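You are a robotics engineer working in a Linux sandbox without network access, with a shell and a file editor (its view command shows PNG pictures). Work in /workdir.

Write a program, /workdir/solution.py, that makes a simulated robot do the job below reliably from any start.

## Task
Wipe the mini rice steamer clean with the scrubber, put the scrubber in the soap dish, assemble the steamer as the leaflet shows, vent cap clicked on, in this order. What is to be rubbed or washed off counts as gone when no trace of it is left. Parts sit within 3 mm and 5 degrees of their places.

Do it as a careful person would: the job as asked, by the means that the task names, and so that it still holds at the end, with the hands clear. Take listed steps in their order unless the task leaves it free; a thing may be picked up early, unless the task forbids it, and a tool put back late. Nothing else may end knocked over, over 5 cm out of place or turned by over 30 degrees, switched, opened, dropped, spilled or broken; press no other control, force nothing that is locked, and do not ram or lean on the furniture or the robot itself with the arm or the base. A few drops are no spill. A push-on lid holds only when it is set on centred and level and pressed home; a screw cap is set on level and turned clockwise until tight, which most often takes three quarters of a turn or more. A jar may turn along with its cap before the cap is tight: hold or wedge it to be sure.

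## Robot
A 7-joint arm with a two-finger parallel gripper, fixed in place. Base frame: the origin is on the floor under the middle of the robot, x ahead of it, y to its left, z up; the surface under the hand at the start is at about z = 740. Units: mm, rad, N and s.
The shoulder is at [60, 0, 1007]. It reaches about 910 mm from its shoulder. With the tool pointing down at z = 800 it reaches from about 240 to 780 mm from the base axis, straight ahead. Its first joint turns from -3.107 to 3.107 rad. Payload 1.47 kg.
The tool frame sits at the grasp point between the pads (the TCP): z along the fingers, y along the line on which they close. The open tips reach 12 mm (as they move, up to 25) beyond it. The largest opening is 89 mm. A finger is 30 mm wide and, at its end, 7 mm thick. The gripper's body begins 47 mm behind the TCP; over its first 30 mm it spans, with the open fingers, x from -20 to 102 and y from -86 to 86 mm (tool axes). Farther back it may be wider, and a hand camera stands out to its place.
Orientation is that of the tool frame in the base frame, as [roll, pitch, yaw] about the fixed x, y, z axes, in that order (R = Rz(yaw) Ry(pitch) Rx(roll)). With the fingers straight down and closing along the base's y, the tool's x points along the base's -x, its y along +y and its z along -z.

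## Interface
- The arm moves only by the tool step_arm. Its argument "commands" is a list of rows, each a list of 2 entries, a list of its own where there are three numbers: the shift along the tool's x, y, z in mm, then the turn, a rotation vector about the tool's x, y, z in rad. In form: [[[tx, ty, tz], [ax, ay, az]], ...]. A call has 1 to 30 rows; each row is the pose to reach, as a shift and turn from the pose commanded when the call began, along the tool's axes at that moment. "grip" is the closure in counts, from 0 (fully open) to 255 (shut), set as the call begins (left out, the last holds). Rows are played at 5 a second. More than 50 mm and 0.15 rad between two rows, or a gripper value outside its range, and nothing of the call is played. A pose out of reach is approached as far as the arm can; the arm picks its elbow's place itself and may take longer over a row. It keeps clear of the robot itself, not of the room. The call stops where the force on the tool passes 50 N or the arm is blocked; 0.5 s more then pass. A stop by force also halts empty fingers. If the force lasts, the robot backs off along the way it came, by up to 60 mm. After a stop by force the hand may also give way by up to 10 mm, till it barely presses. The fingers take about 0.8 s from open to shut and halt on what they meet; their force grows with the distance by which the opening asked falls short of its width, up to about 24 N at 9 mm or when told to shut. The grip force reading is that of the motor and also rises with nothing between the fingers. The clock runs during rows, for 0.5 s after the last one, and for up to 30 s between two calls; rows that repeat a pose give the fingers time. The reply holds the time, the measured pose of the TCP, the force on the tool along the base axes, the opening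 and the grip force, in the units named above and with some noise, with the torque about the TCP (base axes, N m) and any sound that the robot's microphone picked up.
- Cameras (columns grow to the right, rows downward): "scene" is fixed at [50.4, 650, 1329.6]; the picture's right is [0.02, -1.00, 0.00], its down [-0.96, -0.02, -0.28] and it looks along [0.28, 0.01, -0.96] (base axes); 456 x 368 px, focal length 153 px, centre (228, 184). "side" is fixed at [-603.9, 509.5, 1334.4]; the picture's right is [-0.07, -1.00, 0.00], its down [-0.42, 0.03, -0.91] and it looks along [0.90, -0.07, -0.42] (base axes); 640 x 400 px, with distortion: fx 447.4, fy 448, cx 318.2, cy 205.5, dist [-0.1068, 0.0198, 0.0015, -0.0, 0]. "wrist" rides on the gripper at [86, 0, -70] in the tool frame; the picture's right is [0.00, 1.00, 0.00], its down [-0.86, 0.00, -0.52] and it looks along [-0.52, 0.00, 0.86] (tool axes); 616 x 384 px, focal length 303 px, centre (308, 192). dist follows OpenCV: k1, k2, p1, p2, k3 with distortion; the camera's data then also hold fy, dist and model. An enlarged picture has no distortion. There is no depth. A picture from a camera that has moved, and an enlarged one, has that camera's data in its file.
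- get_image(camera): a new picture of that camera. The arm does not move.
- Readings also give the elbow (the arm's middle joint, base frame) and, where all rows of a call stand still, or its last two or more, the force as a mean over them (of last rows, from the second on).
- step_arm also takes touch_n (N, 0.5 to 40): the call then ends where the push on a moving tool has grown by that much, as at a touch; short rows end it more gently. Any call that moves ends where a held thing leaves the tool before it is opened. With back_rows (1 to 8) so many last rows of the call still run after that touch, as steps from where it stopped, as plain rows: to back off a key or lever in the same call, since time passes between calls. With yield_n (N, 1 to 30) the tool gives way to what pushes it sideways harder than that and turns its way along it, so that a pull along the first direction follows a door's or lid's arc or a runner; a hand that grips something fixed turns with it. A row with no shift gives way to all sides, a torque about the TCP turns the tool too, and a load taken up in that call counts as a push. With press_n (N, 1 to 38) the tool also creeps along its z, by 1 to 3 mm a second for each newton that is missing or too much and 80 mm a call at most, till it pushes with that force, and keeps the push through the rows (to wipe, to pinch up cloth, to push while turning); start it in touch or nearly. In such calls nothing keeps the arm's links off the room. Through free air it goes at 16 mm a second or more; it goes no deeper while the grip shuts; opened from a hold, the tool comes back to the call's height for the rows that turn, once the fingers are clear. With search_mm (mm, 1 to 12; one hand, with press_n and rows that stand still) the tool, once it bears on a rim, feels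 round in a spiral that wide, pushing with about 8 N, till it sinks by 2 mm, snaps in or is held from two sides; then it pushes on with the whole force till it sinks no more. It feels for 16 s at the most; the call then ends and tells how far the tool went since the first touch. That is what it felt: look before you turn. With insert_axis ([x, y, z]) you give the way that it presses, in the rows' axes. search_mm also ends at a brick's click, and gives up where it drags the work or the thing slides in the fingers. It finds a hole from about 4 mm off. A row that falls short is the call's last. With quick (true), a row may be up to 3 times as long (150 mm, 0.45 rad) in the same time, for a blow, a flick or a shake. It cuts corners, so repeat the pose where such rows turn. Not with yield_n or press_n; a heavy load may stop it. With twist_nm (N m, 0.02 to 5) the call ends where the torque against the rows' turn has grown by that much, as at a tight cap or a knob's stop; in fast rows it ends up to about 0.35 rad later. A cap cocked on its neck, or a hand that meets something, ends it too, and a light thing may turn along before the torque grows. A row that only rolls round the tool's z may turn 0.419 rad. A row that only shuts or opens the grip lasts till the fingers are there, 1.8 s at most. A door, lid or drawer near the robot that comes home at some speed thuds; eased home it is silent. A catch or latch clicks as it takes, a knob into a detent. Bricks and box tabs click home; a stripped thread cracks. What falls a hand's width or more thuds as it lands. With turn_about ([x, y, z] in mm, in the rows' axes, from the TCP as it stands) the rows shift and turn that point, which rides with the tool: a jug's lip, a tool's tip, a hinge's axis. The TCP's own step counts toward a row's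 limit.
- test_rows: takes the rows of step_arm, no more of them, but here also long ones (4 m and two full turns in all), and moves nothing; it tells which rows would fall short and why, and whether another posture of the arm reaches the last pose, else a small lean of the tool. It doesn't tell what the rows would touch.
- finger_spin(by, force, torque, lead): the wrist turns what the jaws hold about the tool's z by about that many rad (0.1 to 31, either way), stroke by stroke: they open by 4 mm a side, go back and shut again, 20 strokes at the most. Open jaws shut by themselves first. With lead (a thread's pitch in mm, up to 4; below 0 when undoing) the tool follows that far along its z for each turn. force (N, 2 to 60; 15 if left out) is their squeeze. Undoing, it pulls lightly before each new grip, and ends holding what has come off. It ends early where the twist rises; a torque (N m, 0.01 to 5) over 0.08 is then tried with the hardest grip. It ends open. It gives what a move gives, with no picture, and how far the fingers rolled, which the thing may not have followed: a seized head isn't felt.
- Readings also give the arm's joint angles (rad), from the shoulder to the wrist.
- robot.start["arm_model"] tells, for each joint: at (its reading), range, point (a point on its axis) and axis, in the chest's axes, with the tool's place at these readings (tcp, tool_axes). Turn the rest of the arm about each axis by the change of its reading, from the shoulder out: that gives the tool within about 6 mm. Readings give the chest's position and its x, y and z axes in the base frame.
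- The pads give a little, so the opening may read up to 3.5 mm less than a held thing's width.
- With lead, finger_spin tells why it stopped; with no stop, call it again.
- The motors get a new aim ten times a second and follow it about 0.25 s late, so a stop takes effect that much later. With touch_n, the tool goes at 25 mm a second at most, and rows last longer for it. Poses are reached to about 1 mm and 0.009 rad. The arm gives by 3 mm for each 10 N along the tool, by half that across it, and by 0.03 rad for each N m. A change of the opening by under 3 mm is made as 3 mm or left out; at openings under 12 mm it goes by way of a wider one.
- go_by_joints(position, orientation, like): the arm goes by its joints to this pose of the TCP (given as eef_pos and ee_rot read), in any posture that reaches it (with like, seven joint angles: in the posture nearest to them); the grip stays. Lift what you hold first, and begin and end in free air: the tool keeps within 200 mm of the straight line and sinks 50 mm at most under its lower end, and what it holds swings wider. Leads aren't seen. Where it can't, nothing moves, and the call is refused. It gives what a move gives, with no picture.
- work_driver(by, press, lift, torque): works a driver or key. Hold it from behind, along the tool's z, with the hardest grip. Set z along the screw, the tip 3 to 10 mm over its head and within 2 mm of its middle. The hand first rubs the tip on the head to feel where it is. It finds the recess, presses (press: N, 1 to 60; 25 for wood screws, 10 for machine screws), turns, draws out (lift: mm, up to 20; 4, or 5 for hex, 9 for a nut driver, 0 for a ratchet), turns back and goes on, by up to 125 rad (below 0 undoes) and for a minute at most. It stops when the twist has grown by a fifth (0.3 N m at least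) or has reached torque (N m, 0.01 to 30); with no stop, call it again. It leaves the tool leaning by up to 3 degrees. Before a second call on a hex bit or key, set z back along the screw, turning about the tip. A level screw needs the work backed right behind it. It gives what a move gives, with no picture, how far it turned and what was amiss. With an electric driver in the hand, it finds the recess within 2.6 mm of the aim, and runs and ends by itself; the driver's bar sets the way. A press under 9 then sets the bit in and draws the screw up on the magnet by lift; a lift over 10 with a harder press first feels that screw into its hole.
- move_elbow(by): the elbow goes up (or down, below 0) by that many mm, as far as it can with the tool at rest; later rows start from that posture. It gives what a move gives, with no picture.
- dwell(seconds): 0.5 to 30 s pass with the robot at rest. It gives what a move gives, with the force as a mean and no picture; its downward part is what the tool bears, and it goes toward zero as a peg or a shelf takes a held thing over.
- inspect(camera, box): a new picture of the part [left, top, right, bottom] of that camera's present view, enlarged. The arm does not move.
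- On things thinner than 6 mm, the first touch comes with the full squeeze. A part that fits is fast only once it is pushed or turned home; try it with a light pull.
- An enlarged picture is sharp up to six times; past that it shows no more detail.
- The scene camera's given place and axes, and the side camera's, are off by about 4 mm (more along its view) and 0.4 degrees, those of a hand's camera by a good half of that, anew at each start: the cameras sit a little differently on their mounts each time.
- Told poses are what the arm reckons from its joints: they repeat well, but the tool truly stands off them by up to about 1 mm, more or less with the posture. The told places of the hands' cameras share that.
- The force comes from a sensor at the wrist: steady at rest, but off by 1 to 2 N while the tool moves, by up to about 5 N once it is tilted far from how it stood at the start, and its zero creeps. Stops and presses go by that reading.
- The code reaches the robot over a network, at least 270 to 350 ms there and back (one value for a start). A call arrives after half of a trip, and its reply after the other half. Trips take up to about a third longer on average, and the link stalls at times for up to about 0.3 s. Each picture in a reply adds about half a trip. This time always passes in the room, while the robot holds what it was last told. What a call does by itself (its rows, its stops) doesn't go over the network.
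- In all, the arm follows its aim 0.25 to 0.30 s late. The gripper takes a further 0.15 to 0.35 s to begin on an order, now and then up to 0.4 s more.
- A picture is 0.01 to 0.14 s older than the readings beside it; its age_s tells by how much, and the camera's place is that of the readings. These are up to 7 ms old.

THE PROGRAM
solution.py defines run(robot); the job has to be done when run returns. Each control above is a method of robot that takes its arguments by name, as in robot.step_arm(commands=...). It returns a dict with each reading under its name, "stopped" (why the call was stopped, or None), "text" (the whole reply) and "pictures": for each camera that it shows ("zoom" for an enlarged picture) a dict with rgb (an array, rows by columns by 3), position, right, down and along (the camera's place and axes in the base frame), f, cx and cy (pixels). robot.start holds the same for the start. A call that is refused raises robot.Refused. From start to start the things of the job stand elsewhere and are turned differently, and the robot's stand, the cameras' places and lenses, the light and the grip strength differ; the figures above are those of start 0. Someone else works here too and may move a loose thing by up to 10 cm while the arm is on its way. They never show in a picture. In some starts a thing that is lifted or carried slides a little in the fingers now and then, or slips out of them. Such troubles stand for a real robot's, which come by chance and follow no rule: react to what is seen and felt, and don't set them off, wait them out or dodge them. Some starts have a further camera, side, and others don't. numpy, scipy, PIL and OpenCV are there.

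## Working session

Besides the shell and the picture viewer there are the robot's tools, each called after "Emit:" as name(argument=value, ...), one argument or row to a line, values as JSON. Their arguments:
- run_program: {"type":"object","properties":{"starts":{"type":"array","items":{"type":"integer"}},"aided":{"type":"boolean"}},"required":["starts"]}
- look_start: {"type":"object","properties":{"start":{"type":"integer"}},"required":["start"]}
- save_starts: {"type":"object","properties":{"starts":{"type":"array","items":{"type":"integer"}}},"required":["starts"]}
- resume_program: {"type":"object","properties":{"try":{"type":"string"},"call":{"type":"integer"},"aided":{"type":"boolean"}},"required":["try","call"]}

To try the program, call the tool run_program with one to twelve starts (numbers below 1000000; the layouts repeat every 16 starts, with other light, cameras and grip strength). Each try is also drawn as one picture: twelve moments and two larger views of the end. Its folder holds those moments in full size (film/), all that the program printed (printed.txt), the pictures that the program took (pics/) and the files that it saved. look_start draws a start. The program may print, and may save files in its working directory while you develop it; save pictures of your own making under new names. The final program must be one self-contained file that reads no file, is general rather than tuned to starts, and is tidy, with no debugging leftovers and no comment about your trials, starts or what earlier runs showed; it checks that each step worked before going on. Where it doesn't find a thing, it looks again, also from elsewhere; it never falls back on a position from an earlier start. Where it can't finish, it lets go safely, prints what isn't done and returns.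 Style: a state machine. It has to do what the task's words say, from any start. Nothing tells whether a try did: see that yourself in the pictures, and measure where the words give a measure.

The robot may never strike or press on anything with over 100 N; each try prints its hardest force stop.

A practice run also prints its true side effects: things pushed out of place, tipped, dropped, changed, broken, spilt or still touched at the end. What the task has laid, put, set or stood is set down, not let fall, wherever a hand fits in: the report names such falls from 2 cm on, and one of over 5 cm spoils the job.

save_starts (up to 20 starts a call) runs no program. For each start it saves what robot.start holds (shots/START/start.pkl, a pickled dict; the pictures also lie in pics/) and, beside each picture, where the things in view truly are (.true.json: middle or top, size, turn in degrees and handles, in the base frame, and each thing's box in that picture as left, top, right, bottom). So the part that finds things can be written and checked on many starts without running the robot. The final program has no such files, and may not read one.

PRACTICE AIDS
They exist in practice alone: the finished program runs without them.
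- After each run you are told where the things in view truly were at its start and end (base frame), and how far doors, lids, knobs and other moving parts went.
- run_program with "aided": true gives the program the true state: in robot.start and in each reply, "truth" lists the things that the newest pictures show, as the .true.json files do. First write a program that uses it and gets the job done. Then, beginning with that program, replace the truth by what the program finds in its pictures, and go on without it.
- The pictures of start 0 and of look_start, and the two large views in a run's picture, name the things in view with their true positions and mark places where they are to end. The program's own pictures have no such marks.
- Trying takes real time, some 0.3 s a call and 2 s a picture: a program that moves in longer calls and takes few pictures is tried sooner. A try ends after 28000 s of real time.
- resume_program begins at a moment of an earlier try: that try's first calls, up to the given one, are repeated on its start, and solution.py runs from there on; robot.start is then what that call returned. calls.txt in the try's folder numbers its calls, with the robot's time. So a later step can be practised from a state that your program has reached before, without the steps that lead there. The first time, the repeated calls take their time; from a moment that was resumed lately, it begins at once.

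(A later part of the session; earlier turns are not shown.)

```bash
cd /workdir && ls && wc -l src/*.py && cat mk.sh && cat src/10_geometry.py src/20_shapes.py
```

```text
__pycache__
dev
log.txt
mk.sh
pics
runs
shots
solution.py
src
start0
v
  122 src/10_geometry.py
  242 src/20_shapes.py
  332 src/30_vision.py
  246 src/40_arm.py
  223 src/50_plan.py
  555 src/60_job.py
 1720 total
#!/bin/bash
cd /workdir
if [ "$1" = final ]; then cat src/*.py | grep -v "^ *debug" > solution.py; else cat src/*.py dev/logged.py dev/hooks.py $@ > solution.py; fi
python -m py_compile solution.py && python -m pyflakes solution.py 2>/dev/null | grep -v -i "redefin\|imported but" ; true
import collections
import contextlib
import dataclasses
import enum
import functools
import re

import cv2
import numpy as np
from scipy.ndimage import median_filter
from scipy.spatial import ConvexHull
from scipy.spatial.transform import Rotation

# ---------------------------------------------------------------------------------------
# Geometry. Lengths are in mm, angles in rad, and a pose is a 4 x 4 matrix.
# ---------------------------------------------------------------------------------------

PI = np.pi
UP = np.array([0.0, 0.0, 1.0])


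def wrap(angle):
    return (angle + PI) % (2 * PI) - PI


def unit(v):
    return v / np.maximum(np.linalg.norm(v, axis=-1, keepdims=True), 1e-9)


def heading(v):
    return np.arctan2(v[1], v[0])


def level(angle):
    """The level unit vector with that heading."""
    return np.array([np.cos(angle), np.sin(angle), 0.0])


def pose(position=(0, 0, 0), turn=(0, 0, 0)):
    T = np.eye(4)
    T[:3, :3] = Rotation.from_rotvec(turn).as_matrix()
    T[:3, 3] = position
    return T


def upright(position, yaw=0.0):
    return pose(position, UP * yaw)


def inverse(T):
    out = np.eye(4)
    out[:3, :3] = T[:3, :3].T
    out[:3, 3] = -T[:3, :3].T @ T[:3, 3]
    return out


def apply(T, points):
    return np.asarray(points, float) @ T[:3, :3].T + T[:3, 3]


def turn_of(T):
    return Rotation.from_matrix(T[:3, :3]).as_rotvec()


def shifted(T, by):
    return pose(by) @ T


def raised(T, by):
    return shifted(T, UP * by)


def backed(tool, by):
    """The tool's pose raised within the plane of its pads."""
    way = UP - tool[:3, 1] * tool[2, 1]
    return shifted(tool, way * by / way[2])


def yaw_of(T):
    return heading(T[:3, 0])


def tilt_of(T):
    return np.arccos(np.clip(T[2, 2], -1, 1))


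def swing(a, b):
    """The shortest turn that takes the unit vector a to b."""
    axis = np.cross(a, b)
    return unit(axis) * np.arctan2(np.linalg.norm(axis), a @ b)


def tool_pose(position, yaw, lean=(0, 0, 0)):
    """Fingers down and the camera's side toward yaw, then turned by the level vector lean."""
    return pose(position, lean) @ pose(turn=UP * yaw) @ pose(turn=(PI, 0, 0))


def lean_and_yaw(tool):
    lean = swing(-UP, tool[:3, 2])
    return lean, yaw_of(pose(turn=-lean) @ tool)


def lean_toward(direction, angle):
    """The lean that points the fingers toward that heading by that angle."""
    return np.cross(level(direction), UP) * angle


def distance(a, b):
    return np.linalg.norm(a[:3, 3] - b[:3, 3])


def angle_between(a, b):
    return np.linalg.norm(turn_of(inverse(a) @ b))


def line(start, end, step):
    """Poses that lead straight from one pose to another, step mm apart at most."""
    shift, turn = end[:3, 3] - start[:3, 3], turn_of(inverse(start) @ end)
    count = int(max(np.linalg.norm(shift) / step, np.linalg.norm(turn) / 0.09)) + 1
    return [shifted(start, shift * share) @ pose(turn=turn * share) for share in np.arange(1, count + 1) / count]


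# ---------------------------------------------------------------------------------------
# The shapes of the things. Each has its origin in the middle of its foot, z up.
# ---------------------------------------------------------------------------------------

def circle(radius, z, at=(0, 0)):
    angles = np.linspace(0, 2 * PI, 72 if radius > 30 else 36, endpoint=False)
    return np.c_[at[0] + radius * np.cos(angles), at[1] + radius * np.sin(angles),
                 np.full(len(angles), z)]


def lathe(*profile, at=(0, 0)):
    """The points of a round body, from its (radius, z) pairs."""
    return np.vstack([circle(radius, z, at) for radius, z in profile])


def rectangle(x0, x1, y0, y1, z):
    return np.array([[x0, y0, z], [x1, y0, z], [x1, y1, z], [x0, y1, z]], float)


def block(x0, x1, y0, y1, z0, z1):
    return np.vstack([rectangle(x0, x1, y0, y1, z0), rectangle(x0, x1, y0, y1, z1)])


def rounded(half_x, half_y, radius, z):
    points = circle(radius, z)
    quadrant = np.sign(np.roll(points, -1, 0) + points)[:, :2]
    points[:, :2] += quadrant * [half_x - radius, half_y - radius]
    return points


def slab(half_outline, thickness):
    """A flat upright piece, from the (y, z) pairs of half of its outline."""
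    return np.array([[x * thickness / 2, side * y, z] for y, z in half_outline
                     for side in (1, -1) for x in (1, -1)])


def ball(centre, radius):
    rings = [(radius * np.cos(a), radius * np.sin(a)) for a in np.radians(range(-75, 90, 30))]
    return lathe(*rings)[::3] + centre


class Solid:
    """A convex body. If opaque it hides what lies behind it; if outlined its outline shows."""

    def __init__(self, *points, outlined=True, opaque=True):
        points = np.vstack(points)
        hull = ConvexHull(points)
        self.points, self.faces = points[hull.vertices], points[hull.simplices]
        self.planes = np.unique(hull.equations.round(4), axis=0)
        self.outlined, self.opaque = outlined, opaque

    def hides(self, points, eye, margin):
        """Which points cannot be seen from eye, with the body grown by margin."""
        if not self.opaque:
            return np.zeros(len(points), bool)
        a = points @ self.planes[:, :3].T + self.planes[:, 3] - margin
        b = self.planes[:, :3] @ eye + self.planes[:, 3] - margin
        t = a / np.where(np.abs(a - b) < 1e-9, 1e-9, a - b)
        enter = np.where(a > b, t, 0).max(axis=1)
        leave = np.where(a < b, t, 1).min(axis=1)
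        return np.maximum(enter, 0) < np.minimum(leave, 1)

    def distances(self, points):
        return (points @ self.planes[:, :3].T + self.planes[:, 3]).max(axis=1)

    def skin(self):
        """Points all over the surface, some 6 mm apart."""
        a, b, c = self.faces.transpose(1, 0, 2)
        areas = np.linalg.norm(np.cross(b - a, c - a), axis=1) / 2
        chance = np.random.default_rng(0)
        chosen = chance.choice(len(areas), int(areas.sum() / 36), p=areas / areas.sum())
        weights = chance.dirichlet(np.ones(3), len(chosen))
        return np.vstack([self.points, np.einsum('nk,nkx->nx', weights, self.faces[chosen])])


def bulk(*points):
    """A body whose outline is too soft or too faint to go by."""
    return Solid(*points, outlined=False)


def wall(inner, outer, z0, z1):
    """A ring wall, in convex pieces."""
    rings = [circle(radius, z)[::6] for radius in (inner / np.cos(PI / 12), outer) for z in (z0, z1)]
    return [bulk(*[ring[[i - 1, i]] for ring in rings]) for i in range(12)]


class Rim:
    """A sharp closed edge. With a window, it shows only through that other loop; with near,
    only on the side toward the camera. bright is 1 or -1 where its inner side is the brighter
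    or the darker one."""

    def __init__(self, points, bright=0, window=None, near=False):
        self.points, self.bright, self.window, self.near = points, bright, window, near


class Shape:
    """spots: for each colour, points that show it. symmetry: how often the shape repeats in a
    turn (0: round). shade: what a change of brightness counts at its edges, beside one of hue.
    hollow: the radius of the opening in its top. rests: the turns about its y with which it
    can rest on the table, the usual one first."""

    def __init__(self, name, solids, rims=(), spots=None, symmetry=0, shade=0.5, hollow=0, rests=(0,)):
        self.name, self.solids, self.rims, self.hollow = name, solids, rims, hollow
        self.spots = {colour: np.array(points, float) for colour, points in (spots or {}).items()}
        self.symmetry, self.shade = symmetry, shade
        self.points = np.vstack([solid.points for solid in solids])
        self.radius = np.hypot(self.points[:, 0], self.points[:, 1]).max()
        self.height = self.points[:, 2].max()
        self.size = max(self.radius, self.height / 2)
        self.middle = UP * self.height / 2
        self.rests = [pose(turn=(0, angle, 0)) @ pose(-self.middle) for angle in rests]
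        self.rests = [raised(rest, -apply(rest, self.points)[:, 2].min()) for rest in self.rests]

    def toppled(self, where):
        return abs(tilt_of(where) - tilt_of(self.rests[0])) > 1

    def skin(self):
        points = np.vstack([solid.skin() for solid in self.solids if solid.opaque])
        return points[np.hypot(points[:, 0], points[:, 1]) >= self.hollow]


DECK_Z, PLATE_Z = 120.5, 45.2
WELL_RADIUS, PLATE_RADIUS = 69.5, 55.8

# The steamer's x points to the pocket for the drip cup, its y to the fork for the lid's tab.
STEAMER = Shape(
    'steamer',
    [bulk(lathe((80, 6), (91, 30), (91, DECK_Z - 1))),
     bulk(block(89, 124.3, -29.8, 29.8, 55.5, 78.7)),
     bulk(block(-30, 30, -99, -85, 25, 85)),
     Solid(block(-118.5, -94, -19.5, 19.5, 53.3, 55.5)),
     Solid(block(-102.3, -98.9, -10.8, 10.8, 55.5, 87.9), rectangle(-101.5, -100.5, -6.2, 6.2, 96.1)),
     bulk(block(-18.5, -13, 93.3, 106, 112, 138)), bulk(block(13, 18.5, 93.3, 106, 112, 138))],
    [Rim(circle(WELL_RADIUS, DECK_Z), -1), Rim(circle(91.7, 126.1)),
     Rim(rectangle(-18.5, -15.9, 93.3, 106, 143.2), 1), Rim(rectangle(15.9, 18.5, 93.3, 106, 143.2), 1),
     Rim(rectangle(94.1, 121.7, -27, 27, 78.7), -1), Rim(rectangle(85, 124.3, -29.8, 29.8, 78.7), 1)],
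    {'cream': circle(79, DECK_Z)[::6], 'dark': circle(64, DECK_Z)[::6]},
    symmetry=1, shade=0.8, hollow=WELL_RADIUS)

SCRUBBER = Shape(
    'scrubber',
    [Solid(lathe((8, 86.5), (11.8, 91.9), (11.8, 124.6), (8.1, 129.3))),
     Solid(lathe((8, 26), (8, 87.5))),
     Solid(lathe((22.7, 0), (22.9, 13), (22.9, 18.7), (8, 30)))],
    spots={'green': [(0, 0, z) for z in (35, 65, 100, 115, 128)]}, shade=0.25, rests=(0, 1.675))

DISH = Shape(
    'soap dish', [Solid(rounded(52.5, 32.1, 16.5, 0), rounded(55, 35.1, 16.5, 12.4))],
    spots={'yellow': [(x, y, 6) for x in (-40, 0, 40) for y in (-20, 20)]}, symmetry=2, shade=0.2)

POT = Shape(
    'pot', [bulk(lathe((58, 0), (67, 9), (67, 84))), Solid(lathe((73.6, 84.1), (73.6, 86.4)))],
    [Rim(circle(64.8, 86.4), -1)],
    {'dark': lathe((69, 86.4), (50, 86.4), (25, 86.4))[::9]}, shade=0.8, hollow=64.8)

BASKET = Shape(
    'basket', [Solid(lathe((72.8, 31.9), (72.8, 34.4))), bulk(lathe((50, 0), (62, 32)))],
    [Rim(circle(60.4, 34.4), -1), Rim(circle(7.9, 34.4), 1)],
    {'white': np.vstack([circle(66.5, 34.4)[::6], [(0, 0, 34.4)]])}, shade=0.8, hollow=60.4)

RING = Shape(
    'sealing ring',
    [Solid(lathe((83.7, 0), (85.4, 1.7), (85.4, 14.4), (83.7, 16.1)), opaque=False),
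     *wall(77, 84.5, 1, 15)],
    [Rim(circle(76.2, 14), window=circle(76.3, 1.8)), Rim(circle(76.2, 1.8), window=circle(76.3, 14))],
    {'orange': circle(80.8, 14)[::6]}, shade=0.2)

# The lid's y points to its tab.
SOCKET, HANDLE_Y = (0, 41.9), -16.4
LID = Shape(
    'lid',
    [Solid(lathe((92, 5.2), (91.7, 15.5), (89, 20.2), (82, 24), (70, 27), (40, 30.5), (5, 31.5))),
     Solid(block(-11.6, 11.6, 88, 105.2, 5.8, 12.8)),
     Solid(*[ball((side * x, HANDLE_Y, z), 6.8) for x, z in ((24, 56.5), (31, 49), (34.5, 32))
             for side in (1, -1)]),
     bulk(lathe((14.3, 28), (14.3, 40.3), at=SOCKET))],
    [Rim(circle(11.5, 40.6, SOCKET), -1), Rim(circle(14.3, 40.6, SOCKET), 1)],
    {'cream': lathe((80, 24), (58, 28))[::6]}, symmetry=1, shade=0.7)

VALVE = Shape(
    'valve', [Solid(lathe((7.8, 0), (9.22, 1.4), (9.22, 19.3), (7.9, 20.6)))],
    spots={'red': [(0, 0, 10), (3, 0, 18), (-3, 0, 18)]}, shade=0.2, rests=(0, PI / 2))

CAP = Shape(
    'vent cap', [Solid(lathe((18.9, 0), (18.9, 26.6)))], [Rim(circle(18.9, 26.6))],
    {'grey': circle(15, 26.6)[::6]}, rests=(0, PI / 2))

CUP = Shape(
    'drip cup', [Solid(rounded(11.3, 25.1, 4.4, 1), rounded(10, 23, 4.4, 0), rounded(12.9, 25.8, 4.4, 47.8))],
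    [Rim(rounded(11.2, 24.1, 2.7, 47.8), -1, near=True), Rim(rounded(12.8, 25.7, 4.4, 47.8), 1, near=True)],
    {'teal': [(0, y, z) for y in (-16, 0, 16) for z in (15, 32)]}, symmetry=2, shade=0.3, rests=(0, 1.536))

# The holder's x points to its channel, which takes the steamer's rail.
HOLDER = Shape(
    'paddle holder',
    [Solid(block(-11.7, 3.15, -29.8, 29.8, 0.2, 54.9)),
     bulk(block(3.15, 11.1, 12.2, 14.9, 0.2, 54.9)), Solid(block(8.3, 11.1, 5.5, 14.9, 0.2, 54.9)),
     bulk(block(3.15, 11.1, -14.9, -12.2, 0.2, 54.9)), Solid(block(8.3, 11.1, -14.9, -5.5, 0.2, 54.9))],
    [Rim(rectangle(-8.7, 0.4, -27, 27, 54.9), -1), Rim(rectangle(-11.7, 3.15, -29.8, 29.8, 54.9), 1, near=True),
     Rim(rectangle(8.3, 11.1, 5.5, 14.9, 54.9), 1, near=True),
     Rim(rectangle(8.3, 11.1, -14.9, -5.5, 54.9), 1, near=True)],
    {'slate': [(-4, y, z) for y in (-20, 0, 20) for z in (30, 52)]}, symmetry=1, shade=0.7,
    rests=(0, PI / 2, -PI / 2))

# The paddle stands on the tip of its blade, as it does in the holder.
PADDLE = Shape(
    'paddle',
    [Solid(slab([(13.7, 0.5), (17.6, 2.3), (21.3, 5.8), (24.7, 10), (24.7, 57.6), (8, 74.6)], 4.9)),
     Solid(slab([(8, 71.9), (9.7, 151.6), (8.2, 156.6), (4.7, 159.6)], 9.5),
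           slab([(6.2, 71.9), (7.9, 149.8), (6.4, 154.8), (2.9, 157.8)], 13.2))],
    spots={'white': [(0, 0, 15), (0, 14, 35), (0, -14, 35)] + [(0, 0, z) for z in (55, 90, 120, 148)]},
    symmetry=2, rests=[PI / 2])


def fingertip(gap):
    """How far the fingers reach beyond the TCP at an opening."""
    return 25 - 13 * (max(gap - 15, 0) / 74) ** 2.3


@functools.cache
def hand(gap, whole=True):
    """The gripper in the tool's frame, or its fingers alone."""
    tip, y = fingertip(gap), gap / 2
    knuckle_y, knuckle_z = 53 + 0.39 * gap, -35 - 0.38 * gap
    solids = []
    for side in ([1, 1, 1], [1, -1, 1]):
        solids += [
            bulk(block(-15, 15, y, y + 6.5, tip - 42, tip) * side),
            bulk(rectangle(-15, 15, y + 1, y + 12.5, tip - 10) * side,
                 rectangle(-15, 15, y + 1, y + 14, tip - 30) * side),
            bulk(rectangle(-15, 15, y + 1, y + 14, tip - 30) * side,
                 block(-15, 15, y + 2, y + 22, tip - 50, tip - 38) * side),
            bulk(rectangle(-9, 9, y + 2, y + 22, tip - 38) * side, rectangle(-9, 9, 20, 50, -75) * side,
                 block(-9, 9, knuckle_y - 5, knuckle_y, knuckle_z - 8, knuckle_z + 5) * side)]
    if whole:
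        solids += [bulk(rectangle(-24, 24, -51, 51, -47), block(-45, 45, -60, 60, -260, -160)),
                   bulk(block(-54, -25, -18, 18, -122, -80)),
                   bulk(block(72, 108, -14, 14, -100, -60), rectangle(30, 40, -5, 5, -130))]
    return Shape('hand', solids)
```

```bash
cd /workdir && cat src/30_vision.py
```

```text
# ---------------------------------------------------------------------------------------
# Seeing: a shape's edges are projected into a picture and drawn onto the edges there.
# ---------------------------------------------------------------------------------------

# log(red / green), log(blue / green), the spread round them, the least and most brightness
COLOURS = {
    'green': (-0.65, -0.52, 0.35, 30, 999), 'yellow': (0.16, -0.90, 0.35, 70, 999),
    'orange': (0.64, -0.45, 0.38, 60, 999), 'red': (0.95, -0.04, 0.42, 45, 999),
    'teal': (-0.40, 0.18, 0.17, 45, 200), 'cream': (0.04, -0.15, 0.09, 115, 999),
    'white': (0.00, -0.06, 0.08, 110, 999), 'grey': (-0.04, 0.01, 0.12, 55, 190),
    'slate': (-0.04, 0.02, 0.16, 15, 190), 'dark': (0.00, -0.03, 0.20, 0, 105),
    'blue': (-0.38, 0.46, 0.22, 35, 999), 'wood': (0.15, -0.32, 0.13, 45, 999)}


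def hues(rgb):
    log = np.log(rgb + 5)
    return np.stack([log[..., 0] - log[..., 1], log[..., 2] - log[..., 1]], axis=-1)


def likeness(rgb, colour):
    """From 0 to 1: how well each pixel matches the named colour."""
    red, blue, spread, dimmest, brightest = COLOURS[colour]
    away = np.linalg.norm(hues(rgb) - np.float32([red, blue]), axis=-1) / spread
    value = rgb.max(axis=-1)
    return np.clip(2.2 - 1.7 * away, 0, 1) * (value >= dimmest) * (value <= brightest)


def white_balance(rgb):
    """Gains for red, green and blue that give the table its usual colour."""
    rgb = cv2.blur(rgb.astype(np.float32), (5, 5))
    seen, wood = hues(rgb)[rgb.max(axis=-1) > 50], np.array(COLOURS['wood'][:2])
    found = wood
    for within in (0.22, 0.12, 0.08):
        near = np.linalg.norm(seen - found, axis=1) < within
        if near.mean() > 0.05:
            found = np.median(seen[near], axis=0)
    red, blue = np.exp(wood - found)
    return np.float32([red, 1, blue])


class View:
    """A picture, its camera's pose, and the (shape, pose) pairs known to be in the way."""

    def __init__(self, picture, camera, gains=1.0, screens=()):
        self.rgb = cv2.GaussianBlur(picture['rgb'].astype(np.float32), (0, 0), 0.8) * gains
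        self.camera, self.screens = camera, list(screens)
        self.focal = picture['f']
        self.centre = np.array([picture['cx'], picture['cy']]) - 0.5

    def project(self, points):
        local = apply(inverse(self.camera), points)
        depth = np.maximum(local[..., 2], 1.0)
        return local[..., :2] / depth[..., None] * self.focal + self.centre, depth

    def on_plane(self, pixels, z):
        rays = np.c_[(np.atleast_2d(pixels) - self.centre) / self.focal,
                     np.ones(len(np.atleast_2d(pixels)))] @ self.camera[:3, :3].T
        eye = self.camera[:3, 3]
        return eye + rays * ((z - eye[2]) / np.minimum(rays[:, 2:], -1e-3))

    def shows(self, points, margin=1.5):
        pixels, depth = self.project(points)
        seen = (depth > 25) & (pixels > 3).all(1) & (pixels < np.array(self.rgb.shape[1::-1]) - 4).all(1)
        for shape, where in self.screens:
            local = inverse(where)
            for solid in shape.solids:
                seen &= ~solid.hides(apply(local, points), apply(local, self.camera[:3, 3]), margin)
        return seen

    def sample(self, pixels, image=None):
        pixels = pixels.astype(np.float32)
        return cv2.remap(self.rgb if image is None else image, pixels[..., 0], pixels[..., 1],
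                         cv2.INTER_LINEAR, borderMode=cv2.BORDER_REPLICATE)


def channels(rgb, shade):
    """Brightness, red against green and blue against both."""
    return rgb @ np.array([[shade / 3, 0.7, -0.35], [shade / 3, -0.7, -0.35],
                           [shade / 3, 0, 0.7]], np.float32)


def along_loop(loop, spacing):
    """Evenly spaced points on a closed line, and its direction at each."""
    steps = np.roll(loop, -1, 0) - loop
    lengths = np.linalg.norm(steps, axis=1)
    ends = np.cumsum(lengths)
    count = max(16, int(ends[-1] / spacing))
    at = (np.arange(count) + 0.5) * ends[-1] / count
    i = np.searchsorted(ends, at)
    directions = unit(steps[i])
    return loop[i] + directions * (at - ends[i] + lengths[i])[:, None], directions


def inside(polygon, pixels):
    polygon = polygon.astype(np.float32)
    return np.array([cv2.pointPolygonTest(polygon, (float(u), float(v)), False) >= 0
                     for u, v in pixels])


def edges(shape, where, view, spacing=None):
    """The shape's edge points that the view should show, their directions and their signs."""
    spacing = spacing or shape.size / 18
    eye = apply(inverse(where), view.camera[:3, 3])
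    parts = []
    for solid in shape.solids:
        pixels, depth = view.project(apply(where, solid.points))
        if solid.outlined and depth.min() > 5:
            order = cv2.convexHull(pixels.astype(np.float32), returnPoints=False)[:, 0]
            parts.append((*along_loop(solid.points[order], spacing), Rim(None)))
    parts += [(*along_loop(rim.points, spacing), rim) for rim in shape.rims]
    found = [np.zeros((0, 7))]
    for points, directions, rim in parts:
        if rim.window is None:
            seen = np.ones(len(points), bool)
            for solid in shape.solids:
                seen &= ~solid.hides(points, eye, -0.35)
        else:
            seen = inside(view.project(apply(where, rim.window))[0],
                          view.project(apply(where, points))[0])
        if rim.near:
            seen &= (np.cross(directions, UP) * unit(eye - points)).sum(axis=1) > 0.05
        found.append(np.c_[points, directions, np.full(len(points), rim.bright)][seen])
    found = np.vstack(found)
    found = found[view.shows(apply(where, found[:, :3]))]
    return found[:, :3], found[:, 3:6], found[:, 6]


def normals_in(view, where, points, directions):
    """The pixels of edge points, their depths, and the normals that point out of a rim."""
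    pixels, depth = view.project(apply(where, points))
    tangents = unit(view.project(apply(where, points + 0.1 * directions))[0] - pixels)
    return pixels, depth, tangents[:, ::-1] * [-1, 1]


def match(shape, where, view, reach):
    """Finds the picture's edge within reach of each of the shape's edge points.
    Gives the points, the pixels found, the normals, and which were found at all."""
    points, directions, bright = edges(shape, where, view)
    if len(points) < 8:
        return np.zeros((0, 3)), np.zeros((0, 2)), np.zeros((0, 2)), np.zeros(0, bool)
    pixels, depth, normals = normals_in(view, where, points, directions)
    span = max(2.5, reach * view.focal / np.median(depth))
    offsets = np.arange(-np.ceil(span) - 1.5, np.ceil(span) + 1.6, 0.5)
    across = pixels[:, None] + normals[:, None] * offsets[:, None]
    aside = normals[:, None, ::-1] * [1, -1]
    profile = channels(sum(view.sample(across + k * aside) for k in (-1.5, 0, 1.5)) / 3, shape.shade)
    slope = (profile[:, 4:] - profile[:, :-4]) / 2
    strength = np.linalg.norm(slope, axis=2) * (slope[..., 0] * bright[:, None] <= 0)
    before, here, after = strength[:, :-2], strength[:, 1:-1], strength[:, 2:]
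    offsets = offsets[3:-3]
    worth = np.sqrt(here) * ((here > before) & (here >= after) & (here > 2.0)) \
        * np.exp(-0.7 * (offsets / span) ** 2)
    pick = (np.arange(len(points)), worth.argmax(axis=1))
    a, b, c = before[pick], here[pick], after[pick]
    offset = offsets[pick[1]] + 0.25 * (a - c) / np.minimum(a - 2 * b + c, -1e-6)
    found = worth[pick] > 0
    return points, pixels + normals * np.where(found, offset, 0)[:, None], normals, found


class Fit:
    """A pose with the share of the edge points that agree with it, and their number."""

    def __init__(self, where, share, count):
        self.pose, self.share, self.count = where, share, count

    def good(self, share=0.6, count=25):
        return self.share >= share and self.count >= count


def misses(view, where, points, targets, normals):
    """How far each point lies from its edge, in mm at the point."""
    pixels, depth = view.project(apply(where, points))
    return ((pixels - targets) * normals).sum(1) * depth / view.focal


def all_misses(views, where, matches):
    return np.concatenate([misses(view, where, points[found], targets[found], normals[found])
                           for view, (points, targets, normals, found) in zip(views, matches)])


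def adjust(residuals, spread, start, scale, worth=60):
    """Robust least squares for parameters that are expected within spread of zero.
    The residuals count as that many independent ones at most."""
    x, free = start.copy(), np.flatnonzero(spread)
    for _ in range(4):
        r = residuals(x)
        J = np.stack([(residuals(x + 1e-3 * spread * (np.arange(len(x)) == i)) - r) / 1e-3
                      for i in free], axis=1)
        weights = min(1, worth / max(len(r), 1)) / (scale ** 2 * (1 + (r / scale) ** 2) ** 2)
        x[free] -= spread[free] * np.linalg.solve(
            (J.T * weights) @ J + np.eye(len(free)), (J.T * weights) @ r + x[free] / spread[free])
    return x


def fit(shape, guess, views, spread, reach, pivot=None):
    """Refines a pose. spread: how far it may shift along and turn about the pivot's axes."""
    pivot = upright(apply(guess, shape.middle)) if pivot is None else pivot
    rest, spread = inverse(pivot) @ guess, np.array(spread, float)

    def placed(x):
        return pivot @ pose(x[:3], x[3:]) @ rest

    x = np.zeros(6)
    for within in [r for r in (reach, reach, reach / 2, reach / 4) if r > 1.2] + [1.2, 0.8]:
        matches = [match(shape, placed(x), view, within) for view in views]
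        x = adjust(lambda y: all_misses(views, placed(y), matches), spread, x, max(0.35, within / 2.5))
    count = sum(len(m[0]) for m in matches)
    grain = max(np.linalg.norm(view.camera[:3, 3] - placed(x)[:3, 3]) / view.focal for view in views)
    agreeing = (np.abs(all_misses(views, placed(x), matches)) < 0.4 + 0.7 * grain).sum()
    return Fit(placed(x), agreeing / max(count, 1), count)


def turned(shape, where, yaw):
    """The pose turned about the vertical through the shape's middle."""
    middle = apply(where, shape.middle)
    return upright(middle, yaw) @ shifted(where, -middle)


def scan(shape, guesses, view, reach, plane=((1, 0, 0), (0, 1, 0))):
    """Shifts each guess to the best place within reach in a plane; the best of them first."""
    pixel = view.project(apply(guesses[0], shape.middle))[1] / view.focal
    step = max(reach / 8, pixel, 1.0)
    image = cv2.GaussianBlur(channels(view.rgb, shape.shade), (0, 0), 0.6 * step / pixel)
    slopes = [cv2.Sobel(image, cv2.CV_32F, *axis) * (step / pixel / 8) for axis in ((1, 0), (0, 1))]
    grid = np.arange(-(reach // step), reach // step + 1) * step
    shifts = np.stack(np.meshgrid(grid, grid), axis=-1).reshape(-1, 2) @ np.array(plane, float)
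    ranked = []
    for where in guesses:
        points, directions, _ = edges(shape, where, view, min(shape.size / 9, 5))
        if len(points) < 8:
            ranked.append((-np.inf, where))
            continue
        normals = normals_in(view, where, points, directions)[2].astype(np.float32)
        pixels = view.project(apply(where, points) + shifts[:, None])[0]
        du, dv = (view.sample(pixels, s) for s in slopes)
        nu, nv = normals[:, :1], normals[:, 1:]
        across = np.linalg.norm(du * nu + dv * nv, axis=2)
        along = np.linalg.norm(du * nv - dv * nu, axis=2)
        scores = (np.tanh(np.maximum(across - along, 0) / 10) - 0.25).sum(axis=1)
        ranked.append((scores.max(), shifted(where, shifts[scores.argmax()])))
    return [where for _, where in sorted(ranked, key=lambda pair: -pair[0])]


def colour_share(shape, where, view):
    """How well the shape's spots show their colours."""
    share = 1.0
    for colour, spots in shape.spots.items():
        spots = apply(where, spots)
        spots = spots[view.shows(spots, 0)]
        share *= likeness(view.sample(view.project(spots)[0][None]), colour).mean() if len(spots) else 0
    return share


def candidates(shape, rest, view, z):
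    """Places at height z where the colours are those of the shape, with bare ground round it."""
    height, width = view.rgb.shape[:2]
    corners = view.on_plane([(0, 0), (width, 0), (0, height), (width, height)], z)
    low = np.maximum(corners.min(axis=0), view.camera[:3, 3] - 600)
    high = np.minimum(corners.max(axis=0), view.camera[:3, 3] + 600)
    grid = np.stack(np.meshgrid(np.arange(low[0], high[0], 4), np.arange(low[1], high[1], 4), [z]),
                    axis=-1).reshape(-1, 3)
    images = {colour: likeness(view.rgb, colour).astype(np.float32)
              for colour in (*shape.spots, 'wood', 'blue')}
    ground = np.maximum(images['wood'], images['blue'])

    def shown(image, places, offsets):
        pixels = view.project(places[:, None] + offsets)[0]
        within = ((pixels > 0) & (pixels < [width, height])).all(axis=2)
        return within * np.vstack([view.sample(pixels[i:i + 30000], image)
                                   for i in range(0, len(pixels), 30000)])

    points = apply(rest, shape.points)
    sides = circle(1, 0)[::3]
    outline = points[(points @ sides.T).argmax(axis=0)] * [1, 1, 0] + 7 * sides
    found = [np.zeros((0, 5))]
    for yaw in np.arange(24) * PI / 12 if shape.radius < 85 and not looks_round(shape, rest) else [0]:
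        turn, places, scores = upright((0, 0, 0), yaw), grid, np.ones(len(grid))
        for colour, spots in shape.spots.items():
            if len(places):
                scores = scores * shown(images[colour], places, apply(turn @ rest, spots)).mean(axis=1)
                places, scores = places[scores > 0.45], scores[scores > 0.45]
        if len(places):
            bare = np.maximum(*[shown(ground, places, apply(turn, outline) + UP * level_z)
                                for level_z in (0, points[:, 2].max())])
            found.append(np.c_[scores ** 2 * bare.mean(axis=1), places, np.full(len(places), yaw)])
    found, best = np.vstack(found), []
    while len(best) < 3 and len(found) and found[:, 0].max() > 0.15:
        _, *place, yaw = found[found[:, 0].argmax()]
        best.append(upright(place, yaw) @ rest)
        found = found[np.linalg.norm(found[:, 1:4] - place, axis=1) > max(shape.size, 25)]
    return best


def looks_round(shape, rest):
    return shape.symmetry == 0 and tilt_of(rest) < 0.1


def share_in_view(shape, where, view):
    return view.shows(apply(where, shape.skin[::5]), 0).mean()


def best_fit(shape, starts, view, spread, pivot=None):
    """The best of the fits from several first guesses."""
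    fits = [fit(shape, where, [view], spread, 3, pivot) for where in starts]
    if not any(found.good(0.85) for found in fits):
        fits += [fit(shape, found.pose, [view], spread, 7, pivot) for found in fits]
    return max(fits, key=lambda found: (found.share - 0.3) * found.count ** 0.5)


def fit_resting(shape, guess, view, reach):
    """Fits a shape that rests as the guess does, within reach of it but turned any way."""
    spread = (8, 8, 2.5, 0, 0, 0)
    if looks_round(shape, guess):
        return best_fit(shape, scan(shape, [guess], view, reach), view, spread)
    count = 36 if shape.size < 60 else 90
    if shape.radius > 85:  # round but for small marks, so its middle can be found first
        guess = best_fit(shape, scan(shape, [guess], view, reach), view, spread).pose
        reach, count = 0, 120
    starts = []
    for where in scan(shape, [turned(shape, guess, 2 * PI * k / count) for k in range(count)], view, reach):
        if len(starts) < 3 and all(angle_between(where, other) > 0.5 for other in starts):
            starts.append(where)
    return best_fit(shape, starts, view, spread[:5] + (0.15,))


def detect(shape, rest, view, z):
    """The fits of a shape that rests in that way at about height z, anywhere in the view."""
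    fits = [fit_resting(shape, guess, view, 10) for guess in candidates(shape, rest, view, z)]
    return [found for found in fits if found.good(0.7) and colour_share(shape, found.pose, view) > 0.6
            and share_in_view(shape, found.pose, view) > 0.85]
```

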